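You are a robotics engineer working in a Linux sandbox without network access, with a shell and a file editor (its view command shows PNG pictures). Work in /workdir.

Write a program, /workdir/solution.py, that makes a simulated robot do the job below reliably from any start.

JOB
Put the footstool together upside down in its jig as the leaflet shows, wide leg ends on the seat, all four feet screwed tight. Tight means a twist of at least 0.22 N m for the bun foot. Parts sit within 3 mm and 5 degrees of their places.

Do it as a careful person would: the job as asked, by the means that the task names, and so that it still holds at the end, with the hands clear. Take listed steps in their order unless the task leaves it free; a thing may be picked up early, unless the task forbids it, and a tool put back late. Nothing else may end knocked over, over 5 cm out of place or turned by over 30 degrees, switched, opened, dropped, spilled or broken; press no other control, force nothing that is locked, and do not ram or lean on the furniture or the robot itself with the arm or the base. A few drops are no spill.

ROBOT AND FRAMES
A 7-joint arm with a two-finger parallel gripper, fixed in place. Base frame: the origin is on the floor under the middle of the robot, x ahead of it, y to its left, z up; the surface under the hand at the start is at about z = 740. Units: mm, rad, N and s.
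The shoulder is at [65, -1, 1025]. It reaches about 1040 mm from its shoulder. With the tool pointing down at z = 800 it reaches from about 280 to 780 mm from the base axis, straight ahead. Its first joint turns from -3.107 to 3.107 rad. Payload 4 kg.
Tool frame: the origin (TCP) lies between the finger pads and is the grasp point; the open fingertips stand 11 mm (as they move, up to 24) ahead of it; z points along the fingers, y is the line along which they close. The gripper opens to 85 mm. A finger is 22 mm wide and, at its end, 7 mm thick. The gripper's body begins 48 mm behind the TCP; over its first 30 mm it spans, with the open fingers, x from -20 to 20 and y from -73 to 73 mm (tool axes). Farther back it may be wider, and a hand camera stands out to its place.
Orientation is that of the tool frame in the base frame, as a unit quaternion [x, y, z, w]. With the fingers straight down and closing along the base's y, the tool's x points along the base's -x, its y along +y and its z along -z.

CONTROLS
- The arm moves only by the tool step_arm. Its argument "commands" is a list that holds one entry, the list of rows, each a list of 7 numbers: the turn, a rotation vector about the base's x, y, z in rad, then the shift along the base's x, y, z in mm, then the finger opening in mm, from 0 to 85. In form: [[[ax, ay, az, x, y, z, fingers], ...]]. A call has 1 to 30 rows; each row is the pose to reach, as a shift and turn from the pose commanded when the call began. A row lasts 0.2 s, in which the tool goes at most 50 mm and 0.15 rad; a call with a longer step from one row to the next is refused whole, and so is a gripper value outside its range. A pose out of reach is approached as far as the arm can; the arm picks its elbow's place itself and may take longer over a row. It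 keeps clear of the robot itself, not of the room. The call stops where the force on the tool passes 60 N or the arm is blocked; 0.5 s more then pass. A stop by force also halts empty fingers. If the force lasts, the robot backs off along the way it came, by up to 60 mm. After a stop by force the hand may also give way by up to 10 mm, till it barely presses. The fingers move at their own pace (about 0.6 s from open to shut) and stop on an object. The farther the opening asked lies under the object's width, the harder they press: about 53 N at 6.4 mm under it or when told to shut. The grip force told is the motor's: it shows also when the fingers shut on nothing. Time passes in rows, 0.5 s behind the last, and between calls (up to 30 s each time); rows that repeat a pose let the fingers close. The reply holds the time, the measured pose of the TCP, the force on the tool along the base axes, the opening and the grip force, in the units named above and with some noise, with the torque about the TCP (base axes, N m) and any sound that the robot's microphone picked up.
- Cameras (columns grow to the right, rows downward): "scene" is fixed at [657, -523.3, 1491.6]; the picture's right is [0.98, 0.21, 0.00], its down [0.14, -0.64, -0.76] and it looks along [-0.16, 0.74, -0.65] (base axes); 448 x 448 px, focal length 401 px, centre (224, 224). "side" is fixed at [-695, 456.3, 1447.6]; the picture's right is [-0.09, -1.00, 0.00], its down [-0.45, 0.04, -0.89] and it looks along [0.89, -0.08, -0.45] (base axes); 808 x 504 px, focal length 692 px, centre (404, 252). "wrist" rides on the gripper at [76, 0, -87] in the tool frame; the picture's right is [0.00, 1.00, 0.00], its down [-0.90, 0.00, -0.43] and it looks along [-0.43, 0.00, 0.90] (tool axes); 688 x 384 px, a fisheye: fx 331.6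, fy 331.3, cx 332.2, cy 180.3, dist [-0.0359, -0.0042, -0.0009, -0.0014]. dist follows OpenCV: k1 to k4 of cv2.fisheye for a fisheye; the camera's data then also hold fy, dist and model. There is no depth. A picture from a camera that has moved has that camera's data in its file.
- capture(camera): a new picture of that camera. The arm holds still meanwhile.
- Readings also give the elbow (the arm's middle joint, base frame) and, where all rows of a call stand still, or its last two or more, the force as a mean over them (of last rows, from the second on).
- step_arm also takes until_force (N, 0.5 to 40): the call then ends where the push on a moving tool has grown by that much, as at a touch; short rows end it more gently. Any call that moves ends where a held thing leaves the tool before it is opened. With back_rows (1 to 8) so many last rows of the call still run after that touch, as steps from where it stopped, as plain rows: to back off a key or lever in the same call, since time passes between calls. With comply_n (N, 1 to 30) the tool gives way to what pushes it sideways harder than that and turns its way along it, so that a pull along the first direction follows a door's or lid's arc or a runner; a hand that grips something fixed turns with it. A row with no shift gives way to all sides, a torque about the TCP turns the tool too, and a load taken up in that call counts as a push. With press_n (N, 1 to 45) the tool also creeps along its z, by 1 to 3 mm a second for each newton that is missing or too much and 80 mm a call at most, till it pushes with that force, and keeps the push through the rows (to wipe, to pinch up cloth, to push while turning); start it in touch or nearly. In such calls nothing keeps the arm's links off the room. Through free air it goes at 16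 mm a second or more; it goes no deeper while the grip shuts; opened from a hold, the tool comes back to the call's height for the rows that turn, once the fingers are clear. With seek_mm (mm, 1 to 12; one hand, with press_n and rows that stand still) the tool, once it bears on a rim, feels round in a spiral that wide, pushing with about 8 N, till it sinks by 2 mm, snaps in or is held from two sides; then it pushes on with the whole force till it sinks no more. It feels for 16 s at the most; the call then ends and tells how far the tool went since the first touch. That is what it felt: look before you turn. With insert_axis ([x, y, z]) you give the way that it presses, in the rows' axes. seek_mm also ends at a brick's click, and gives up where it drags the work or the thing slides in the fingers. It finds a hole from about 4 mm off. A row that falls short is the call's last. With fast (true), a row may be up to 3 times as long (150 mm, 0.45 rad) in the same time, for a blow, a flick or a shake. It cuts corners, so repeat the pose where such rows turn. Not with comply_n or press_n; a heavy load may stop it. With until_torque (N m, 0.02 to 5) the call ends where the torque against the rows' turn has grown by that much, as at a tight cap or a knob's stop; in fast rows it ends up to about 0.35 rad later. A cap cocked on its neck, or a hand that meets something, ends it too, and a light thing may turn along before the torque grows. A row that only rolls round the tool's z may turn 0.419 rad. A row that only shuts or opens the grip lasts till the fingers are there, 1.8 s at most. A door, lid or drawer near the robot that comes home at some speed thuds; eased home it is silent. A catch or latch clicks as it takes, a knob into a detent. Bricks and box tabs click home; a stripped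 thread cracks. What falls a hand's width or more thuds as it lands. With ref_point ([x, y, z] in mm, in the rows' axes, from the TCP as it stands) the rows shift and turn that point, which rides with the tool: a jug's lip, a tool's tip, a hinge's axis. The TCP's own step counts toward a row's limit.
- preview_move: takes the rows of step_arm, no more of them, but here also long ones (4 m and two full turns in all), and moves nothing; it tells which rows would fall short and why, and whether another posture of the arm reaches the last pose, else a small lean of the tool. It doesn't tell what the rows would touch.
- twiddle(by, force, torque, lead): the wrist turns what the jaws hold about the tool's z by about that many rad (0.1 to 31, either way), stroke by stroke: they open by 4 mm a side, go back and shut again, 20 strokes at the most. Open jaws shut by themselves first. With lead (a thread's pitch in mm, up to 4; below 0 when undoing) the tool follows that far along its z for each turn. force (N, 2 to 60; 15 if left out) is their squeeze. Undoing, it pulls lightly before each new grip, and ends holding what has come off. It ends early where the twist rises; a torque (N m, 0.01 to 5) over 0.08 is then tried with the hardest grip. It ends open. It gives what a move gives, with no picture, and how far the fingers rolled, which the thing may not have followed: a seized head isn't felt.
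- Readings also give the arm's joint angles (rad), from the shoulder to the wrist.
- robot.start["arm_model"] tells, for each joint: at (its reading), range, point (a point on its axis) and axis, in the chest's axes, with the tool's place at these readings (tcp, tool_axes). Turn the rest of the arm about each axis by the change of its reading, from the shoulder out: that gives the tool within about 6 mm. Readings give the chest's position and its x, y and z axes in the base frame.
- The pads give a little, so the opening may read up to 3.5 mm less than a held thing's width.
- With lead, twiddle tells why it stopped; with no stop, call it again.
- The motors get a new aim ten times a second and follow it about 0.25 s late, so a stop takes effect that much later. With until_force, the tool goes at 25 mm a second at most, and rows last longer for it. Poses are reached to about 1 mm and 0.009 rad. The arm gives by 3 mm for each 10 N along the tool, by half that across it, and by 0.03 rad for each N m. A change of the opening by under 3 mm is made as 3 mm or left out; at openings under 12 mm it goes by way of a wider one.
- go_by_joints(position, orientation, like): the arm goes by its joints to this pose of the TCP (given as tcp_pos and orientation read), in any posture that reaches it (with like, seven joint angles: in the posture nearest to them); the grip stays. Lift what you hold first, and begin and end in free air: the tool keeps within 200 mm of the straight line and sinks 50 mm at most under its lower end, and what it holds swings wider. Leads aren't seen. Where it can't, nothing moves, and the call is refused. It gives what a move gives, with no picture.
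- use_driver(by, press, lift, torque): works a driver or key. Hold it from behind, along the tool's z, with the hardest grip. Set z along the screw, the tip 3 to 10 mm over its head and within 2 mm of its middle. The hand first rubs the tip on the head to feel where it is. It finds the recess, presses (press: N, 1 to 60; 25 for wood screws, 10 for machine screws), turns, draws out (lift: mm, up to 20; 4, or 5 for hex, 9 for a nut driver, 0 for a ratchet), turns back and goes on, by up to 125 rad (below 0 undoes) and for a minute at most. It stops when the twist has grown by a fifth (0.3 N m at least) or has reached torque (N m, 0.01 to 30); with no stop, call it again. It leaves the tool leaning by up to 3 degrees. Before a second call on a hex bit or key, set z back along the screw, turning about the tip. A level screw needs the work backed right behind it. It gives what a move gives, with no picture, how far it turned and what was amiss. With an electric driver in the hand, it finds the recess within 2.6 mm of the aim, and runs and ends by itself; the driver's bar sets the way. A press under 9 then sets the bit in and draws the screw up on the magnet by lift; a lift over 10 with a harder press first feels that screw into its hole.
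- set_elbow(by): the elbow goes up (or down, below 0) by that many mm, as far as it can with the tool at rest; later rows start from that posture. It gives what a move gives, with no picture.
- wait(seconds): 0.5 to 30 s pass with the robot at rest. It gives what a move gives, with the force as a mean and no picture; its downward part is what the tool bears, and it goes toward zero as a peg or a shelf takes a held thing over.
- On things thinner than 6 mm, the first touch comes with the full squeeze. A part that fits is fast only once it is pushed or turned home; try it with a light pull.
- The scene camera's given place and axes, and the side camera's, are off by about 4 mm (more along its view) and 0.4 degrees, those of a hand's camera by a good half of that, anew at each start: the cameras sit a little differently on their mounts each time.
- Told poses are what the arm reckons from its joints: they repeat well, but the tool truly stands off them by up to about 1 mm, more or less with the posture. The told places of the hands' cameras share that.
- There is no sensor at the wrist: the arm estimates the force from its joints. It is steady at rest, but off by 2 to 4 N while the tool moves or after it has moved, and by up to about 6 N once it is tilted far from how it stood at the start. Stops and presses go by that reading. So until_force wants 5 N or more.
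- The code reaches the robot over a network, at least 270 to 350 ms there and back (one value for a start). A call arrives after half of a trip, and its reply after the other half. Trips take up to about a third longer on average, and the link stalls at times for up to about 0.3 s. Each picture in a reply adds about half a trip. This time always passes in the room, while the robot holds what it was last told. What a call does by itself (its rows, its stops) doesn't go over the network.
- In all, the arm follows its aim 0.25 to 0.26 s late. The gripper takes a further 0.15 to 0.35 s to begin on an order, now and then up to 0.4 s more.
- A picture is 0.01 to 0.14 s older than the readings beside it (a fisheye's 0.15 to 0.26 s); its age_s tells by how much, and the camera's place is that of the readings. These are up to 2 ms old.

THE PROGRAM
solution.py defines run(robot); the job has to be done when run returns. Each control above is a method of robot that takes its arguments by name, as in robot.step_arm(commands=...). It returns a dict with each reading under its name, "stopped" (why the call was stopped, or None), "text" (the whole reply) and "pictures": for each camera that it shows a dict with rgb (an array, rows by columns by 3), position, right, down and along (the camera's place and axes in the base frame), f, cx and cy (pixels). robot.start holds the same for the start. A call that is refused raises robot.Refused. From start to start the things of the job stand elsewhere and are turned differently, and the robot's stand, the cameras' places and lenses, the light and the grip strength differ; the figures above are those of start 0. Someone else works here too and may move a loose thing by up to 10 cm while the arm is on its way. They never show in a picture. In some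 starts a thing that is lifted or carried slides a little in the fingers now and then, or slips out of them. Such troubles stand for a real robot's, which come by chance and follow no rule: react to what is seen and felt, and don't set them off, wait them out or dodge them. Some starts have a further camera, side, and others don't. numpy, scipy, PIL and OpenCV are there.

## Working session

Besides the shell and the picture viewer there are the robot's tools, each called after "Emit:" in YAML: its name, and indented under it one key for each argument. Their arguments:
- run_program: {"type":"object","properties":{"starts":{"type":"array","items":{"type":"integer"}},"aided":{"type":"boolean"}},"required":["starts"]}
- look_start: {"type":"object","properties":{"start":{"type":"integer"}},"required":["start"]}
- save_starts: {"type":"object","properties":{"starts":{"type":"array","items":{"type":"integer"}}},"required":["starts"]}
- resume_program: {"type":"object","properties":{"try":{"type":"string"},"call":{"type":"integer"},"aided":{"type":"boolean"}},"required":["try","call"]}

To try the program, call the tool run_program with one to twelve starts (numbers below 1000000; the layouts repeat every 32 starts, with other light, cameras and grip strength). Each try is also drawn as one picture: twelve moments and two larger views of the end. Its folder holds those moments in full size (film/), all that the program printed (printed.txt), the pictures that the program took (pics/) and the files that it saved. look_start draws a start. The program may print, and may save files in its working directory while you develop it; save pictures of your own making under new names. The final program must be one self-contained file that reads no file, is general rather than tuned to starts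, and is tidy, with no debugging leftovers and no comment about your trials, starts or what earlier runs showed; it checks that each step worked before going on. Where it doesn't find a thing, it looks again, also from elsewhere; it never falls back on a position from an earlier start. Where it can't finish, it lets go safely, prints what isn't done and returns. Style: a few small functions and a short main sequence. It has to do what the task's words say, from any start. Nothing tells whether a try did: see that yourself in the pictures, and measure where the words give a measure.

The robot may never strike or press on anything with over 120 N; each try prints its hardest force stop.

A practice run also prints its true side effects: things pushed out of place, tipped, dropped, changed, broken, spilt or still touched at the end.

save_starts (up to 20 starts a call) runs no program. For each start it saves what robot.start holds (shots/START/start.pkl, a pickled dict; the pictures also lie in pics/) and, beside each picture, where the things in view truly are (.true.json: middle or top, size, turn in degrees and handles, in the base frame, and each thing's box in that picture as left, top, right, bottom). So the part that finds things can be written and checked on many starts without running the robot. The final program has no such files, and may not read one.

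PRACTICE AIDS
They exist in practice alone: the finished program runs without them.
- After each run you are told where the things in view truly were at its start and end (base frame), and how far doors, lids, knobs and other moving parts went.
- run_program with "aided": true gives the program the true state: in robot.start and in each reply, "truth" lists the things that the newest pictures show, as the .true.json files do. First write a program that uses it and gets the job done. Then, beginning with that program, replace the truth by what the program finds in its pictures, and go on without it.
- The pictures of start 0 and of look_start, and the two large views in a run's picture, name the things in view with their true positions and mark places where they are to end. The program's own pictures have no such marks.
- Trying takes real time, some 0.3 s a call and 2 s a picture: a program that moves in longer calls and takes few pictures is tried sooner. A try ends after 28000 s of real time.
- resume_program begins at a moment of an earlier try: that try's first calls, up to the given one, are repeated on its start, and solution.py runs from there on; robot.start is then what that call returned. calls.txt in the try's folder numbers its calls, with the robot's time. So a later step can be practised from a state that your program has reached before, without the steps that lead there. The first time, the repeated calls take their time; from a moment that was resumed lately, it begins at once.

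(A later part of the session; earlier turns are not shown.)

```bash
cd /workdir && ls -la . src tmp && cat src/a_base.py
```

```text
.:
total 52
drwxr-xr-x  8 agent agent 4096 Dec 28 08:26 .
drwxr-xr-x 22 root  root  4096 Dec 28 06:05 ..
-rw-r--r--  1 agent agent 2739 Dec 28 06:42 geo.py
-rw-r--r--  1 agent agent 4825 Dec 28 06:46 lib0.py
drwxr-xr-x  2 agent agent 4096 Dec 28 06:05 pics
drwxr-xr-x 18 agent agent 4096 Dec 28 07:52 runs
drwxr-xr-x 34 agent agent 4096 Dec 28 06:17 shots
-rw-r--r--  1 agent agent 6427 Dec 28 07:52 solution.py
drwxr-xr-x  2 agent agent 4096 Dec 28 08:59 src
drwxr-xr-x  3 agent agent 4096 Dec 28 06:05 start0
drwxr-xr-x  2 agent agent 4096 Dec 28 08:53 tmp

src:
total 64
drwxr-xr-x 2 agent agent  4096 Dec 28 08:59 .
drwxr-xr-x 8 agent agent  4096 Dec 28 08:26 ..
-rw-r--r-- 1 agent agent 13535 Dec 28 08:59 a_base.py
-rw-r--r-- 1 agent agent  7866 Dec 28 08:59 b_find.py
-rw-r--r-- 1 agent agent  8123 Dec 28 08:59 c_move.py
-rw-r--r-- 1 agent agent 20481 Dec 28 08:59 d_bench.py

tmp:
total 22048
drwxr-xr-x 2 agent agent    4096 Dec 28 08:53 .
drwxr-xr-x 8 agent agent    4096 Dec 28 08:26 ..
-rw-r--r-- 1 agent agent  652141 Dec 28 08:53 a.png
-rw-r--r-- 1 agent agent   34599 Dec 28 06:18 all.txt
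-rw-r--r-- 1 agent agent 1948203 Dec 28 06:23 b.png
-rw-r--r-- 1 agent agent 2696814 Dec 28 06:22 c.png
-rw-r--r-- 1 agent agent     759 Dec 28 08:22 c1.py
-rw-r--r-- 1 agent agent    1308 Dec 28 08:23 c2.py
-rw-r--r-- 1 agent agent    2005 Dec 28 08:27 c3.py
-rw-r--r-- 1 agent agent     904 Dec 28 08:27 c4.py
-rw-r--r-- 1 agent agent  704635 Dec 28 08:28 col.pkl
-rw-r--r-- 1 agent agent    1758 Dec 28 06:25 e1.py
-rw-r--r-- 1 agent agent    1206 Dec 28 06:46 e2.py
-rw-r--r-- 1 agent agent    5828 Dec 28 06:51 e3.py
-rw-r--r-- 1 agent agent    1414 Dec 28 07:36 e4.py
-rw-r--r-- 1 agent agent    1602 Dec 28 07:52 e5.py
-rw-r--r-- 1 agent agent     661 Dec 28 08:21 l2.py
-rw-r--r-- 1 agent agent     643 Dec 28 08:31 l3.py
-rw-r--r-- 1 agent agent    1099 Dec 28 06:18 lay.py
-rw-r--r-- 1 agent agent    2012 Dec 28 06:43 m.py
-rw-r--r-- 1 agent agent 3906931 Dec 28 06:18 m0.png
-rw-r--r-- 1 agent agent 4023458 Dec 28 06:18 m1.png
-rw-r--r-- 1 agent agent 2674609 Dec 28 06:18 m2.png
-rw-r--r-- 1 agent agent     786 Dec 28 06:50 sheet.py
-rw-r--r-- 1 agent agent     621 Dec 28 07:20 show.py
-rw-r--r-- 1 agent agent    1394 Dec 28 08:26 v1.py
-rw-r--r-- 1 agent agent    1266 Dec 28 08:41 v10.py
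-rw-r--r-- 1 agent agent 5567125 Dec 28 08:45 v11.pkl
-rw-r--r-- 1 agent agent    2895 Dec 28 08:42 v11.py
-rw-r--r-- 1 agent agent    1032 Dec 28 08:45 v12.py
-rw-r--r-- 1 agent agent    1558 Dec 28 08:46 v13.py
-rw-r--r-- 1 agent agent     297 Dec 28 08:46 v14.py
-rw-r--r-- 1 agent agent     841 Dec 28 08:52 v15.py
-rw-r--r-- 1 agent agent  100110 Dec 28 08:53 v16.pkl
-rw-r--r-- 1 agent agent    1649 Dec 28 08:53 v16.py
-rw-r--r-- 1 agent agent     753 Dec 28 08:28 v2.py
-rw-r--r-- 1 agent agent    2171 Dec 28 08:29 v3.py
-rw-r--r-- 1 agent agent     871 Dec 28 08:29 v4.py
-rw-r--r-- 1 agent agent    1133 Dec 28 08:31 v5.py
-rw-r--r-- 1 agent agent     473 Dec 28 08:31 v6.py
-rw-r--r-- 1 agent agent     590 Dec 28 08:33 v7.py
-rw-r--r-- 1 agent agent    1619 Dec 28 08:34 v8.py
-rw-r--r-- 1 agent agent   97282 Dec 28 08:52 v9.pkl
-rw-r--r-- 1 agent agent    2620 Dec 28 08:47 v9.py
-rw-r--r-- 1 agent agent    3806 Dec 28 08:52 v9.txt
-rw-r--r-- 1 agent agent    2026 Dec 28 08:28 vlib.py
"""Assembles the footstool upside down in its jig: four legs, two stretchers, four screwed-on feet.

Poses are 4x4 matrices in the base frame (mm). The seat's frame has x away from the robot, y to
its left and z up from the cloth. Parts are found by fitting their outlines to the wrist pictures.
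"""
from collections import namedtuple
from itertools import product

import cv2
import numpy as np
from scipy.spatial.transform import Rotation

UP = np.array([0.0, 0.0, 1.0])
WOOD, DARK, GREEN = range(3)


# ---------------------------------------------------------------- geometry

def frame(place=(0, 0, 0), turn=(0, 0, 0)):
    """Pose from a place and a rotation vector."""
    pose = np.eye(4)
    pose[:3, :3], pose[:3, 3] = cv2.Rodrigues(np.array(turn, float))[0], place
    return pose


def carry(pose, points):
    return np.asarray(points, float) @ pose[:3, :3].T + pose[:3, 3]


def within(pose, points):
    return (np.asarray(points, float) - pose[:3, 3]) @ pose[:3, :3]


def raised(pose, height):
    return frame(height * UP) @ pose


def turn_between(start, end):
    return Rotation.from_matrix(end[:3, :3] @ start[:3, :3].T).as_rotvec()


def apart(start, end):
    """Distance and angle between two poses."""
    return np.linalg.norm(end[:3, 3] - start[:3, 3]), np.linalg.norm(turn_between(start, end))


def between(start, end, share):
    pose = frame(turn=share * turn_between(start, end)) @ start
    pose[:3, 3] = start[:3, 3] + share * (end[:3, 3] - start[:3, 3])
    return pose


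def unit(vectors):
    return vectors / (np.linalg.norm(vectors, axis=-1, keepdims=True) + 1e-9)


def level(angle):
    return np.stack([np.cos(angle), np.sin(angle), 0 * angle], -1)


def wrap(angle):
    return (angle + np.pi) % (2 * np.pi) - np.pi


def lattice(*axes):
    return np.stack(np.meshgrid(*axes), -1).reshape(-1, len(axes)).astype(float)


def span(low, high, step):
    return np.linspace(low, high, int(np.ceil((high - low) / step)) + 1)


def fourfold(points):
    return np.vstack([carry(frame(turn=k * np.pi / 2 * UP), points) for k in range(4)])


# ---------------------------------------------------------------- shapes of the parts

class Shape:
    """A part's surface (rows of a point and its normal), the marks on it, and a test for its inside."""

    def __init__(self, name, skin, marks, contains):
        self.name, self.skin, self.marks, self.contains = name, skin, marks, contains
        points = np.vstack([skin[:, :3], skin[:, :3] * (1, 0.2, 1)])
        self.bulk = points[np.unique(np.round(points / 7), axis=0, return_index=True)[1]]


def ring(centre, radius, facing, tone, count=16):
    """A flat circle on a face, with the given tone inside (outside for a negative radius)."""
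    spokes = level(np.arange(count) * 2 * np.pi / count)
    return np.column_stack([centre + abs(radius) * spokes, np.sign(radius) * spokes,
                            np.tile([0, 0, facing, tone], (count, 1))])


def turned(name, profile, marks):
    """A part turned about z, from (height, radius) pairs."""
    heights, radii = np.array(profile, float).T
    slopes = np.arctan2(-np.diff(radii), np.diff(heights))
    rows = [(h, r, a) for h, r, before, after
            in zip(heights, radii, [-1.5, *slopes], [*slopes, 1.5])
            for a in np.arange(before, after, 0.22)]
    rows += [(h, np.interp(h, heights, radii), slope)
             for low, high, slope in zip(heights, heights[1:], slopes)
             for h in span(low, high, 3)[1:-1]]
    skin = []
    for k, (h, r, slope) in enumerate(rows):
        spokes = level((np.arange(40) + 0.38 * k) * np.pi / 20)
        skin.append(np.hstack([r * spokes + h * UP, np.cos(slope) * spokes + np.sin(slope) * UP]))

    def contains(points):
        radius = np.interp(points[..., 2], heights + np.linspace(0.3, -0.3, len(heights)), radii, 0, 0)
        return np.hypot(points[..., 0], points[..., 1]) < radius - 0.4
    return Shape(name, np.vstack(skin), np.vstack(marks), contains)


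def bar(name, half, marks):
    """A box along x with the given half sizes."""
    skin = []
    for along, a, b in ((0, 1, 2), (1, 2, 0), (2, 0, 1)):
        stations = span(-half[along], half[along], 3)[1:-1]
        for station, angle in product(stations, np.arange(0.08, 2 * np.pi, np.pi / 20)):
            row = np.zeros(6)
            row[[3 + a, 3 + b]] = np.cos(angle), np.sin(angle)
            row[:3] = np.sign(row[3:]) * half
            row[along] = station
            skin.append(row)
    return Shape(name, np.array(skin), np.vstack(marks),
                 lambda points: (abs(points) < np.array(half) - 0.3).all(-1))


def cloth_edge(half=106.0, corner=20.0):
    """The line between the seat's dark cloth and its green rim."""
    straight = half - corner
    side = [(half, y, 0, -1, 0, 0) for y in span(-straight, straight, 5)]
    side += [(*(corner * way + [straight, straight, 0]), *-way) for way in level(span(0.2, 1.4, 0.3))]
    edge = fourfold(np.reshape(side, (-1, 3))).reshape(-1, 6)
    return Shape("seat", np.zeros((0, 6)), np.column_stack([edge, np.tile([0, 0, 1, GREEN], (len(edge), 1))]),
                 lambda points: points[..., 2] < -1e9)


LEG = turned("leg", [(-55, 18.3), (-37.5, 18.5), (-32, 13.3), (-27.5, 16.6), (-22.5, 13.3), (-9, 19.4),
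                     (-6, 19.7), (-3, 19.3), (26, 11.8), (30, 12.3), (33.5, 15), (38.5, 11.9),
                     (42.5, 14.8), (55, 14.8)],
             [ring(55 * UP, 4.4, 1, DARK), ring(-55 * UP, 4.4, -1, DARK)])
FOOT = turned("foot", [(-14, 19), (-12, 20.1), (-1, 20.8), (3, 20.8), (7, 19.7), (10.5, 17), (13, 12.5)],
              [ring(14 * UP, -11, 1, WOOD, 32), ring(-14 * UP, 4.4, -1, DARK)])
STRETCHER = bar("stretcher", (125.5, 12.7, 8),
                [ring((x, 0, 8 * side), 4.5, side, DARK) for x in (-109.5, 109.5) for side in (-1, 1)])
SEAT = cloth_edge()

SEAT_HEIGHT, ROD, ROD_TIP = 808.0, 78.0, 140.0
JIG = np.vstack([fourfold(lattice([116], span(-116, 116, 8), [0, -18, -36])),           # the seat's rim
                 fourfold(lattice([129], [-87, -76, -64, -53, 53, 64, 76, 87], [-26, -41])),  # fences
                 fourfold(lattice([ROD], [ROD], span(0, ROD_TIP, 7))),                   # rods
                 lattice([-70, 50], [220, 320], [-41, -49])])                            # pegs


# ---------------------------------------------------------------- pictures

class View:
    """A picture, the pose of its camera, and maps of how wooden, dark and green it is."""

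    def __init__(self, picture, mount=np.eye(4), white=1.0):
        self.lens = picture
        u, _, vt = np.linalg.svd(np.array([picture["right"], picture["down"], picture["along"]]).T)
        self.told = frame(picture["position"])
        self.told[:3, :3] = u @ vt
        self.eye = self.told @ mount
        self.rgb = cv2.GaussianBlur((picture["rgb"] / white).astype(np.float32), (0, 0), 0.7)
        self.hidden = np.zeros(self.rgb.shape[:2], np.float32)
        logs = np.log(self.rgb + 8)
        red, blue, light = logs[..., 0] - logs[..., 1], logs[..., 2] - logs[..., 1], logs.mean(2)
        self.board = np.clip(1.6 - np.hypot(red - 0.2, blue + 0.28) / 0.13, 0, 1)
        self.table = cv2.erode(np.uint8((blue > 0.05) & (blue - red > 0.13) & (light > 3.5)), np.ones((3, 3)))
        self.grey = np.clip(1.5 - np.hypot(red, blue) / 0.12, 0, 1) * (abs(light - 4.05) < 0.85)
        warmth = np.minimum(red + 0.68 * blue, red)
        wood = np.clip(np.minimum(warmth - 0.025, 0.42 - warmth) / 0.07, 0, 1)
        green = np.clip((np.minimum(-red, -blue) - 0.02) / 0.07, 0, 1)
        self.tones = np.dstack([wood, -1.5 * light, green])

    def project(self, points, eye=None):
        lens, p = self.lens, within(self.eye if eye is None else eye, points)
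        if lens.get("dist") is None:
            scale = 1 / np.maximum(p[..., 2], 1)
        else:
            radius = np.hypot(p[..., 0], p[..., 1]) + 1e-9
            angle = np.minimum(np.arctan2(radius, p[..., 2]), 1.5)
            scale = angle * np.polyval([*lens["dist"][::-1], 1], angle * angle) / radius
        focal = [lens["f"], lens.get("fy") or lens["f"]]
        return p[..., :2] * scale[..., None] * focal + [lens["cx"], lens["cy"]]

    def wood(self):
        return np.where(self.hidden > 0, np.float32(np.nan), self.tones[..., WOOD])

    def hide(self, points):
        """Leaves out the part of the picture that these points span."""
        hull = cv2.convexHull(self.project(points).round().astype(np.int32))
        cv2.fillConvexPoly(self.hidden, hull, 1)


def sample(image, pixels, border=0):
    """Values of an image at a two-dimensional array of pixel places."""
    return cv2.remap(image, pixels.astype(np.float32), None, cv2.INTER_LINEAR, borderValue=border)


def outline(shape, pose, view):
    """The edges of a part that the camera sees: their points, outward normals and tones."""
    eye = within(pose, view.eye[:3, 3])
    skin, marks = shape.skin, shape.marks
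    skin = skin[abs((unit(eye - skin[:, :3]) * skin[:, 3:]).sum(1)) < 0.08]
    steps = np.outer([-1, 1], np.linspace(2, 10.4, 13) ** 2).reshape(-1, 1, 1)
    skin = skin[~shape.contains(skin[:, :3] + steps * unit(eye - skin[:, :3])).any(0)]
    cells = np.floor(view.project(carry(pose, skin[:, :3])) * np.linalg.norm(eye) / view.lens["f"] / 3)
    skin = skin[np.unique(cells @ (1, 1e4), return_index=True)[1]]
    marks = marks[(unit(eye - marks[:, :3]) * marks[:, 6:9]).sum(1) > 0.3]
    edges = np.vstack([skin, marks[:, :6]])
    return edges[:, :3], edges[:, 3:], np.r_[np.full(len(skin), WOOD), marks[:, 9]].astype(int)


def nearest_edges(view, pixels, normals, tones, reach):
    """For each outline pixel, the distance along its normal to a fitting edge, and its strength."""
    steps = np.arange(-reach - 3, reach + 3.1, 0.5)
    lines = pixels[:, None] + steps[:, None] * normals[:, None]
    rgb, rows = sample(view.rgb, lines), np.arange(len(pixels))
    tone = cv2.blur(sample(view.tones, lines)[rows, :, tones], (3, 1))
    change = np.linalg.norm(rgb[:, 7:-3] - rgb[:, 3:-7], axis=2)[:, 1:-1]
    change /= cv2.blur(rgb.mean(2), (13, 1))[:, 6:-6] + 15
    contrast = np.clip(tone[:, 1:-11] - tone[:, 11:-1], 0, 0.6) / 0.6
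    merit = np.sqrt(change) * contrast * np.exp(-0.5 * (steps[6:-6] / reach) ** 2)
    best = merit.argmax(1)
    near = abs(np.arange(change.shape[1]) - best[:, None]) <= 3
    weights = near * (change / (change * near + 1e-6).max(1, keepdims=True)) ** 4 + 1e-9
    distance = (weights * steps[6:-6]).sum(1) / weights.sum(1)
    return distance, contrast[rows, best] * np.clip(change[rows, best] / 0.12, 0, 1)


def rarity(outward):
    """Weights that let the few edge points of one direction count beside the many of another."""
    weights = (outward @ outward.T > 0.9).sum(1) ** -0.5
    return weights / weights.sum()


def match(shape, pose, view, eye, reach):
    """Pairs the outline's visible points with edges: (points, normals, offsets, strengths, weights)."""
    points, outward, tones = outline(shape, pose, view)
    pixels = view.project(carry(pose, points), eye)
    normals = unit(view.project(carry(pose, points + 0.2 * outward), eye) - pixels)
    seen = sample(view.hidden, (pixels + 2 * normals)[None], 1)[0] < 0.1 if len(points) else np.zeros(0, bool)
    if not seen.any():
        return points[seen], normals[seen], *np.zeros((3, 0))
    distance, strength = nearest_edges(view, pixels[seen], normals[seen], tones[seen], reach)
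    return points[seen], normals[seen], (pixels * normals).sum(1)[seen] + distance, strength, rarity(outward)[seen]


def fit(shape, guess, views, slack, reaches=(6, 4, 2, 1, 0.5)):
    """Moves a part's pose till its outline lies on the pictures' edges.

    slack gives the expected error of the guess: shift and turn in the part's own axes, and
    optionally of the camera on its mount. Returns the pose, the share of the outline that
    matches, and the camera's correction.
    """
    slack = np.r_[slack, np.zeros(12 - len(slack))]
    free, x = np.flatnonzero(slack), np.zeros(12)

    def poses(values):
        return guess @ frame(values[:3], values[3:6]), frame(values[6:9], values[9:])

    def misses(values, matches):
        pose, mount = poses(values)
        return np.concatenate([(view.project(carry(pose, points), view.eye @ mount) * normals).sum(1) - offsets
                               for view, (points, normals, offsets, *_) in zip(views, matches)])

    pixels_per_mm = views[0].lens["f"] / np.linalg.norm(views[0].eye[:3, 3] - guess[:3, 3])
    for reach in np.ceil(np.array(reaches) * pixels_per_mm + 1):
        pose, mount = poses(x)
        matches = [match(shape, pose, view, view.eye @ mount, reach) for view in views]
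        strength, miss = np.concatenate([m[3] for m in matches]), misses(x, matches)
        if len(miss) < 12:
            return guess, 0, mount
        slopes = np.array([misses(x + 1e-3 * slack * np.eye(12)[k], matches) - miss for k in free]).T / 1e-3
        step = np.zeros(len(free))
        for scale in (reach, reach / 2, reach / 3, reach / 4):
            weighted = slopes.T * strength / (1 + ((miss + slopes @ step) / scale) ** 2) ** 2
            step = -np.linalg.solve(weighted @ slopes + np.eye(len(free)), weighted @ miss + x[free] / slack[free])
        x[free] += step * slack[free]
    weights = np.concatenate([m[4] for m in matches]) / len(views)
    matched = strength * (abs(misses(x, matches)) < 0.7 + 0.4 * pixels_per_mm)
    return poses(x)[0], weights @ matched / max(weights.sum(), 0.4), poses(x)[1]
```

```bash
cd /workdir && cat src/b_find.py && cat src/c_move.py
```

```text
# ---------------------------------------------------------------- finding things

Part = namedtuple("Part", "shape pose quality notch")
LOOSE = (6, 6, 6, 0.25, 0.25, 0.25)


def surface(seat, points):
    """Height of the seat, the jig's board or the table under these points."""
    x, y = np.moveaxis(within(seat, points)[..., :2], -1, 0)
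    on_seat = np.maximum(abs(x), abs(y)) < 116
    on_board = (abs(x + 30) < 181) & (abs(y) < 441)
    return seat[2, 3] - np.where(on_seat, 0, np.where(on_board, 56, 68))


def rough_seat(view, height):
    """The seat's pose to a few cm: a green rim round grey cloth, with the board beside it. None if unseen."""
    x, y = np.meshgrid(np.arange(-300, 1300, 4.0), np.arange(-1000, 1000, 4.0))
    pixels = view.project(np.dstack([x, y, 0 * x + height]))
    green, grey = sample(view.tones, pixels)[..., GREEN], sample(view.grey, pixels)
    cells, best = lattice(np.arange(-144, 145, 4), np.arange(-144, 145, 4), [0]), (0.2, None)
    for yaw in np.radians(np.arange(0, 90, 3)):
        beyond = np.maximum(abs(within(frame(turn=yaw * UP), cells)[:, :2]) - 85, 0)
        out = np.linalg.norm(beyond, axis=1).reshape(73, 73)
        rim, inside, cloth = (cv2.filter2D(image, -1, area / area.sum()) for image, area in (
            (green, abs(out - 26) < 5), (green, abs(out - 8) < 7), (grey, out < 15)))
        score = np.maximum(rim - inside, 0) * cloth
        k = score.argmax()
        if score.flat[k] > best[0]:
            best = score.flat[k], frame((x.flat[k], y.flat[k], height), yaw * UP)
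    if best[1] is None:
        return None
    board = lattice(span(-200, 140, 10), span(-430, 430, 10), [-56])
    return max((best[1] @ frame(turn=k * np.pi / 2 * UP) for k in range(4)),
               key=lambda pose: sample(view.board, view.project(carry(pose, board))[None]).mean())


def attitudes(shape):
    """The ways a part can rest, as poses over a point of the surface."""
    if shape is STRETCHER:
        return [frame(8 * UP, yaw * UP) for yaw in np.arange(36) * np.pi / 36]
    tilts = ([(0, 55, 1), (np.pi, 55, 1), (1.63, 19, 20)] if shape is LEG else
             [(0, 14, 1), (np.pi, 14, 1), (0.35, 18, 6), (0.75, 21, 10), (1.57, 21, 10)])
    return [frame(height * UP, k * 2 * np.pi / count * UP) @ frame(turn=(0, tilt, 0))
            for tilt, height, count in tilts for k in range(count)]


def likely_poses(shape, view, seat, spots):
    """Resting poses over these spots whose outline has wood inside and none outside."""
    wood = cv2.blur(view.wood(), (3, 3))
    spots = np.column_stack([spots[:, :2], surface(seat, spots)])
    probes = level(np.arange(4) * np.pi / 2)[:, None] * (16 if shape is FOOT else 9)
    found, wooden = [], {}
    for rest in attitudes(shape):
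        height = rest[2, 3]
        if height not in wooden:
            wooden[height] = spots[(sample(wood, view.project(spots + probes + height * UP)) > 0.3).sum(0) >= 2]
        cells = np.floor(wooden[height][:, :2] / 70) @ (1, 1000)
        for cell in np.unique(cells):
            places = wooden[height][cells == cell]
            points, outward, tones = outline(shape, frame(places.mean(0)) @ rest, view)
            weights = np.cumsum(rarity(outward) * (tones == WOOD))
            chosen = np.searchsorted(weights, np.arange(0.5, 36) / 36 * weights[-1])
            inner, outer = (sample(wood, view.project(places[:, None] + carry(
                rest, points[chosen] + side * outward[chosen])), np.nan) for side in (-3.5, 3.5))
            score = np.nan_to_num(inner - outer, nan=0.15).mean(1)
            found += [(score[k], frame(places[k]) @ rest) for k in np.argsort(-score)[:4] if score[k] > 0.3]
    kept = []
    for score, pose in sorted(found, key=lambda item: -item[0]):
        near = [(best, other) for best, other in kept if np.linalg.norm(other[:3, 3] - pose[:3, 3]) < 25]
        alike = [other for _, other in near if abs(other[2, 2] - pose[2, 2]) < 0.02]
        if all(score > best - 0.25 for best, _ in near) and len(alike) < 2 and all(
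                abs(other[:3, :3] - pose[:3, :3]).max() > 0.05 for other in alike):
            kept.append((score, pose))
    return [pose for _, pose in kept[:40]]


def likeness(shape, pose, view, seat):
    """From 0 to 1: is the outline filled with wood, is a foot's felt grey, and does the part rest on something?"""
    eye = within(pose, view.eye[:3, 3])
    front = shape.skin[(unit(eye - shape.skin[:, :3]) * shape.skin[:, 3:]).sum(1) > 0.4]
    wood = sample(view.wood(), view.project(carry(pose, front[:, :3] - 1.5 * front[:, 3:]))[None], np.nan)
    score = np.nansum(wood) / max(np.isfinite(wood).sum(), 1)
    if shape is FOOT:
        felt = view.project(carry(pose, 6 * level(np.arange(8) * np.pi / 4) + 14 * UP))[None]
        red, green, blue = np.log(np.median(sample(view.rgb, felt)[0], 0) + 8)
        shown = unit(eye - 14 * UP)[2] > 0.25 and sample(view.hidden, felt, 1).mean() < 0.5
        score *= np.clip(1.6 - np.hypot(red - green - 0.03, blue - green + 0.06) / 0.09, 0, 1) if shown else 0.8
    skin, local = carry(pose, shape.skin[:, :3]), within(seat, pose[:3, 3])
    afloat = abs((skin[:, 2] - surface(seat, skin)).min()) / (8 + np.linalg.norm(eye) / 50)
    borne = skin[:, 2].min() < seat[2, 3] - 30 or abs(local[:2]).max() < 104
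    return score * np.clip(1.5 - afloat, 0, 1) * borne


def notch_shown(pose, view):
    """The sharpest change of brightness across the middle of a stretcher's upper face."""
    x, y = np.meshgrid(span(-20, 20, 1), span(-7, 7, 2))
    light = np.log(sample(view.rgb, view.project(carry(pose, np.dstack([x, y, 0 * x + 8])))).mean((0, 2)) + 8)
    return abs(light[4:] - light[:-4]).max()


def squared(shape, pose, seat):
    """The pose with a slight tilt taken out, and for a round part with its y axis level."""
    place, axis = pose[:3, 3].copy(), pose[:3, 2]
    side = pose[:3, 1] if shape is STRETCHER else np.cross(UP, axis)
    if abs(axis[2]) > np.cos(0.1):
        axis = np.sign(axis[2]) * UP
        side = side * (1, 1, 0) if shape is STRETCHER else np.cross(UP, place - SHOULDER)
        resting = surface(seat, place) - shape.skin[:, 2].min()
        place[2] = resting if abs(resting - place[2]) < 5 else place[2]
    pose = frame(place)
    pose[:3, :3] = np.column_stack([np.cross(unit(side), axis), unit(side), axis])
    return pose


def refit(shape, guess, view, seat):
    """The loose part that lies about at this pose."""
    pose, quality, _ = fit(shape, guess, [view], LOOSE)
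    quality *= likeness(shape, pose, view, seat) if quality > 0.3 else 0
    return Part(shape, squared(shape, pose, seat), quality, shape is STRETCHER and notch_shown(pose, view) > 0.4)


def find_parts(view, seat, centre, radius, known):
    """All loose parts that a picture shows within a radius of a place; known ones are tried as well."""
    spots = lattice(span(-245, 400, 5), span(-505, 600, 5), [-56])
    spots = carry(seat, spots[(spots[:, 0] < 200) | (abs(spots[:, 1] + 10) > 210)])
    spots = spots[(unit(view.eye[:3, 3] - spots)[:, 2] > 0.6) & (np.linalg.norm((spots - centre)[:, :2], axis=1) < radius)]
    parts, taken = [], np.zeros_like(view.hidden)
    fits = [refit(shape, pose, view, seat) for shape in (LEG, STRETCHER, FOOT) if len(spots)
            for pose in likely_poses(shape, view, seat, spots)]
    fits += [refit(part.shape, part.pose, view, seat) for part in known]
    for part in sorted(fits, key=lambda part: (0.35 - part.quality) * np.ptp(part.shape.skin[:, :3]) ** 0.45):
        area = np.zeros_like(taken)
        pixels = view.project(carry(part.pose, part.shape.bulk)).round().astype(np.int32)
        cv2.fillConvexPoly(area, cv2.convexHull(pixels), 1)
        if part.quality > 0.55 and (area * taken).sum() < 0.4 * area.sum():
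            parts.append(part)
            taken = np.maximum(taken, area)
    return parts


# ---------------------------------------------------------------- the hand and its reach

SHOULDER = np.array([60.0, 0.0, 1025.0])
UPPER_ARM, FOREARM, HAND = 421.0, 314.0, 309.5
DOWNWARD = frame(turn=(np.pi, 0, 0))
CAMERA = frame((75.8, 0, -86.6), (0, -0.4445, 0)) @ frame(turn=np.pi / 2 * UP)


def hand_boxes(opening):
    """Low and high corners of boxes round the fingers, gripper, camera and wrist, in tool axes."""
    half, tip = opening / 2, 24 - 13 * (opening / 85) ** 2.5
    finger = np.array([((-11, half, tip - 14), (11, half + 8, tip)),
                       ((-11, half, tip - 40), (11, half + 13, tip - 14)),
                       ((-14, half, tip - 60), (14, half + 27, tip - 40)),
                       ((-19, half / 2, -85), (19, 52 + half / 2, tip - 60))])
    body = [((-36, -42, -150), (36, 42, -72)), ((-20, -30, -72), (20, 30, -48)),
            ((40, -22, -125), (100, 22, -72)), ((40, -45, -185), (80, 45, -145)), ((-47, -47, -310), (47, 47, -150))]
    return np.sort(np.vstack([finger, finger * (1, -1, 1), body]), axis=1)


def box_points(boxes):
    """Corners and middles of boxes, one array of points for each box."""
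    return boxes[:, :1] + lattice(*[(0, 0.5, 1)] * 3) * np.diff(boxes, axis=1)


def gap(tool, boxes, points):
    """Least distance between boxes that ride with the tool and fixed points."""
    local = within(tool, points)
    local = local[((local > boxes.min((0, 1)) - 40) & (local < boxes.max((0, 1)) + 40)).all(1), None]
    outside = np.maximum(np.maximum(boxes[:, 0] - local, local - boxes[:, 1]), 0)
    return np.sqrt((outside ** 2).sum(2).min(initial=1600))


def headroom(tool, boxes, seat):
    """Least height of boxes that ride with the tool over what lies under them."""
    points = carry(tool, box_points(boxes))
    return (points[..., 2] - surface(seat, points)).min()


def heading(place):
    return np.arctan2(place[..., 1] - SHOULDER[1], place[..., 0] - SHOULDER[0])


def radius(place):
    return np.linalg.norm((place - SHOULDER)[..., :2], axis=-1)


def lean(tool):
    return np.arccos(np.clip(-tool[..., 2, 2], -1, 1))


def roll(tool):
    """How far the hand is turned about the upright from having its camera on the far side."""
    return wrap(np.arctan2(tool[..., 0, 1], -tool[..., 1, 1]) - heading(tool[..., :3, 3]))


def too_far(tool, margin=0):
    """Would the arm, with its elbow up, be overstretched or its wrist bent too much?"""
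    wrist = tool[..., :3, 3] - HAND * tool[..., :3, 2] - SHOULDER
    length = np.linalg.norm(wrist, axis=-1)
    slope = np.arcsin(wrist[..., 2] / length) - np.arccos(np.clip(
        (length ** 2 + FOREARM ** 2 - UPPER_ARM ** 2) / (2 * length * FOREARM), -1, 1))
    forearm = unit(unit(wrist * (1, 1, 0)) + np.tan(np.maximum(slope, -1.5))[..., None] * UP)
    bend = np.arccos((forearm * tool[..., :3, 2]).sum(-1))
    return (length > UPPER_ARM + FOREARM - 6 - margin) | (bend > 2.02 - margin / 100)


def reaches(tool, margin=4):
    wrist = tool[..., :3, 3] - HAND * tool[..., :3, 2]
    return ~too_far(tool, margin) & (radius(wrist) > 225 + margin) & (abs(roll(tool)) < 2.7)


def to_polar(tool):
    """Radius, heading and height of the tool, its roll, and its lean about the outward and the left axis."""
    angle = heading(tool[:3, 3])
    local = frame(turn=-angle * UP) @ tool
    swing = unit(np.cross(-UP, local[:3, 2])) * lean(tool)
    ahead = within(frame(turn=swing), local[:3, 0])
    return np.array([radius(tool[:3, 3]), angle, tool[2, 3], np.arctan2(ahead[1], ahead[0]), *swing[:2]])


def from_polar(distance, angle, height, spin=0, sideways=0, inward=0):
    place = SHOULDER * (1, 1, 0) + distance * level(angle) + height * UP
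    return frame(place, angle * UP) @ frame(turn=(sideways, inward, 0)) @ frame(turn=spin * UP) @ DOWNWARD


def drawn_in(tool):
    """The pose, moved towards the robot till the arm reaches it."""
    step = frame(-2 * level(heading(tool[:3, 3])))
    while too_far(tool) and radius(tool[:3, 3]) > 300:
        tool = step @ tool
    return tool


def arc(start, end, step=47.0):
    """Poses on a way that swings round the robot, a row's length apart."""
    first, last = to_polar(start), to_polar(end)
    count = 1
    while True:
        way = [drawn_in(from_polar(*(first + (last - first) * k / count))) for k in range(1, count + 1)]
        longest = max(max(np.divide(apart(a, b), (step, 0.14))) for a, b in zip([start] + way, way))
        if longest <= 1 or count > 150:
            return way
        count = max(count + 1, int(count * longest))


def viewpoint(target, distance, spin=0.0):
    """A pose from which the camera looks down on a place."""
    sight = CAMERA[:3, 3] + distance * np.array([-np.sin(0.3), 0, np.cos(0.3)])
    for outward in np.arange(0.15, 1.2, 0.05):
        tool = from_polar(0, heading(target), 0, spin, 0, -outward)
        tool[:3, 3] = target - tool[:3, :3] @ sight
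        if not too_far(tool, 8):
            break
    return frame(max(0, 240 + HAND * np.sin(outward) - radius(tool[:3, 3])) * level(heading(target))) @ tool


# ---------------------------------------------------------------- moving

Held = namedtuple("Held", "shape grip width")


class Upset(Exception):
    """A move went wrong: the hand met something, fell short or lost its part."""


class Arm:
    """Moves the hand; aim is the pose last commanded, and pose the one last read."""

    def __init__(self, robot):
        self.robot, self.opening, self.held = robot, 85.0, None
        self.note(robot.start)

    def note(self, reply, expected=None):
        self.reply, self.width = reply, reply["gripper_width"]
        self.pose = frame(reply["tcp_pos"], Rotation.from_quat(reply["orientation"]).as_rotvec())
        self.arrived = expected is not None and not reply["stopped"] and apart(expected, self.pose) < (4, 0)
        self.aim = between(expected, self.pose, 0.3) if self.arrived else self.pose
        if self.held and (self.width < self.held.width - 8 or "left the tool" in (reply["stopped"] or "")):
            self.held = None
            raise Upset("the part slipped out")

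    def follow(self, way, **options):
        for first in range(0, len(way), 30):
            rows = [[*turn_between(self.aim, pose), *(pose - self.aim)[:3, 3], self.opening]
                    for pose in way[first:first + 30]]
            self.note(self.robot.step_arm(commands=[np.array(rows).tolist()], **options), way[first:first + 30][-1])
            if not self.arrived and not options:
                raise Upset(self.reply["stopped"] or "the arm fell short")
            if not self.arrived:
                return

    def line(self, goal, step=47.0, **options):
        count = int(max(np.divide(apart(self.aim, goal), (step, 0.14)))) + 1
        self.follow([between(self.aim, goal, k / count) for k in range(1, count + 1)], **options)

    def feel(self, goal):
        """Goes gently to a pose, or till something is in the way; returns how far it stayed short."""
        short = np.inf
        for _ in range(6):
            self.line(goal, 5, until_force=7)
            before, short = short, apart(self.pose, goal)[0]
            if not self.reply["stopped"] or short > before - 1.5 or short < 1:
                break
        return short

    def fingers(self, opening):
        self.opening = opening
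        self.note(self.robot.step_arm(commands=[[[0, 0, 0, 0, 0, 0, opening]]]), self.aim)

    def let_go(self):
        held, self.held = self.held, None
        self.fingers(held.width + 20 if held else 60)

    def spin(self, angle, sink=0.0, then=None, **options):
        """Rolls about the tool's z, clockwise seen from above; then gives an opening to end with."""
        shares = span(0, 1, 0.4 / max(abs(angle), 0.4))
        rows = [[*(share * angle * self.aim[:3, 2]), 0, 0, -share * sink, self.opening] for share in shares]
        if then is not None:
            self.opening = then
            rows.append(rows[-1][:6] + [then])
        reply = self.robot.step_arm(commands=[np.array(rows).tolist()], **options)
        self.note(reply, raised(self.aim @ frame(turn=angle * UP), -sink))
```

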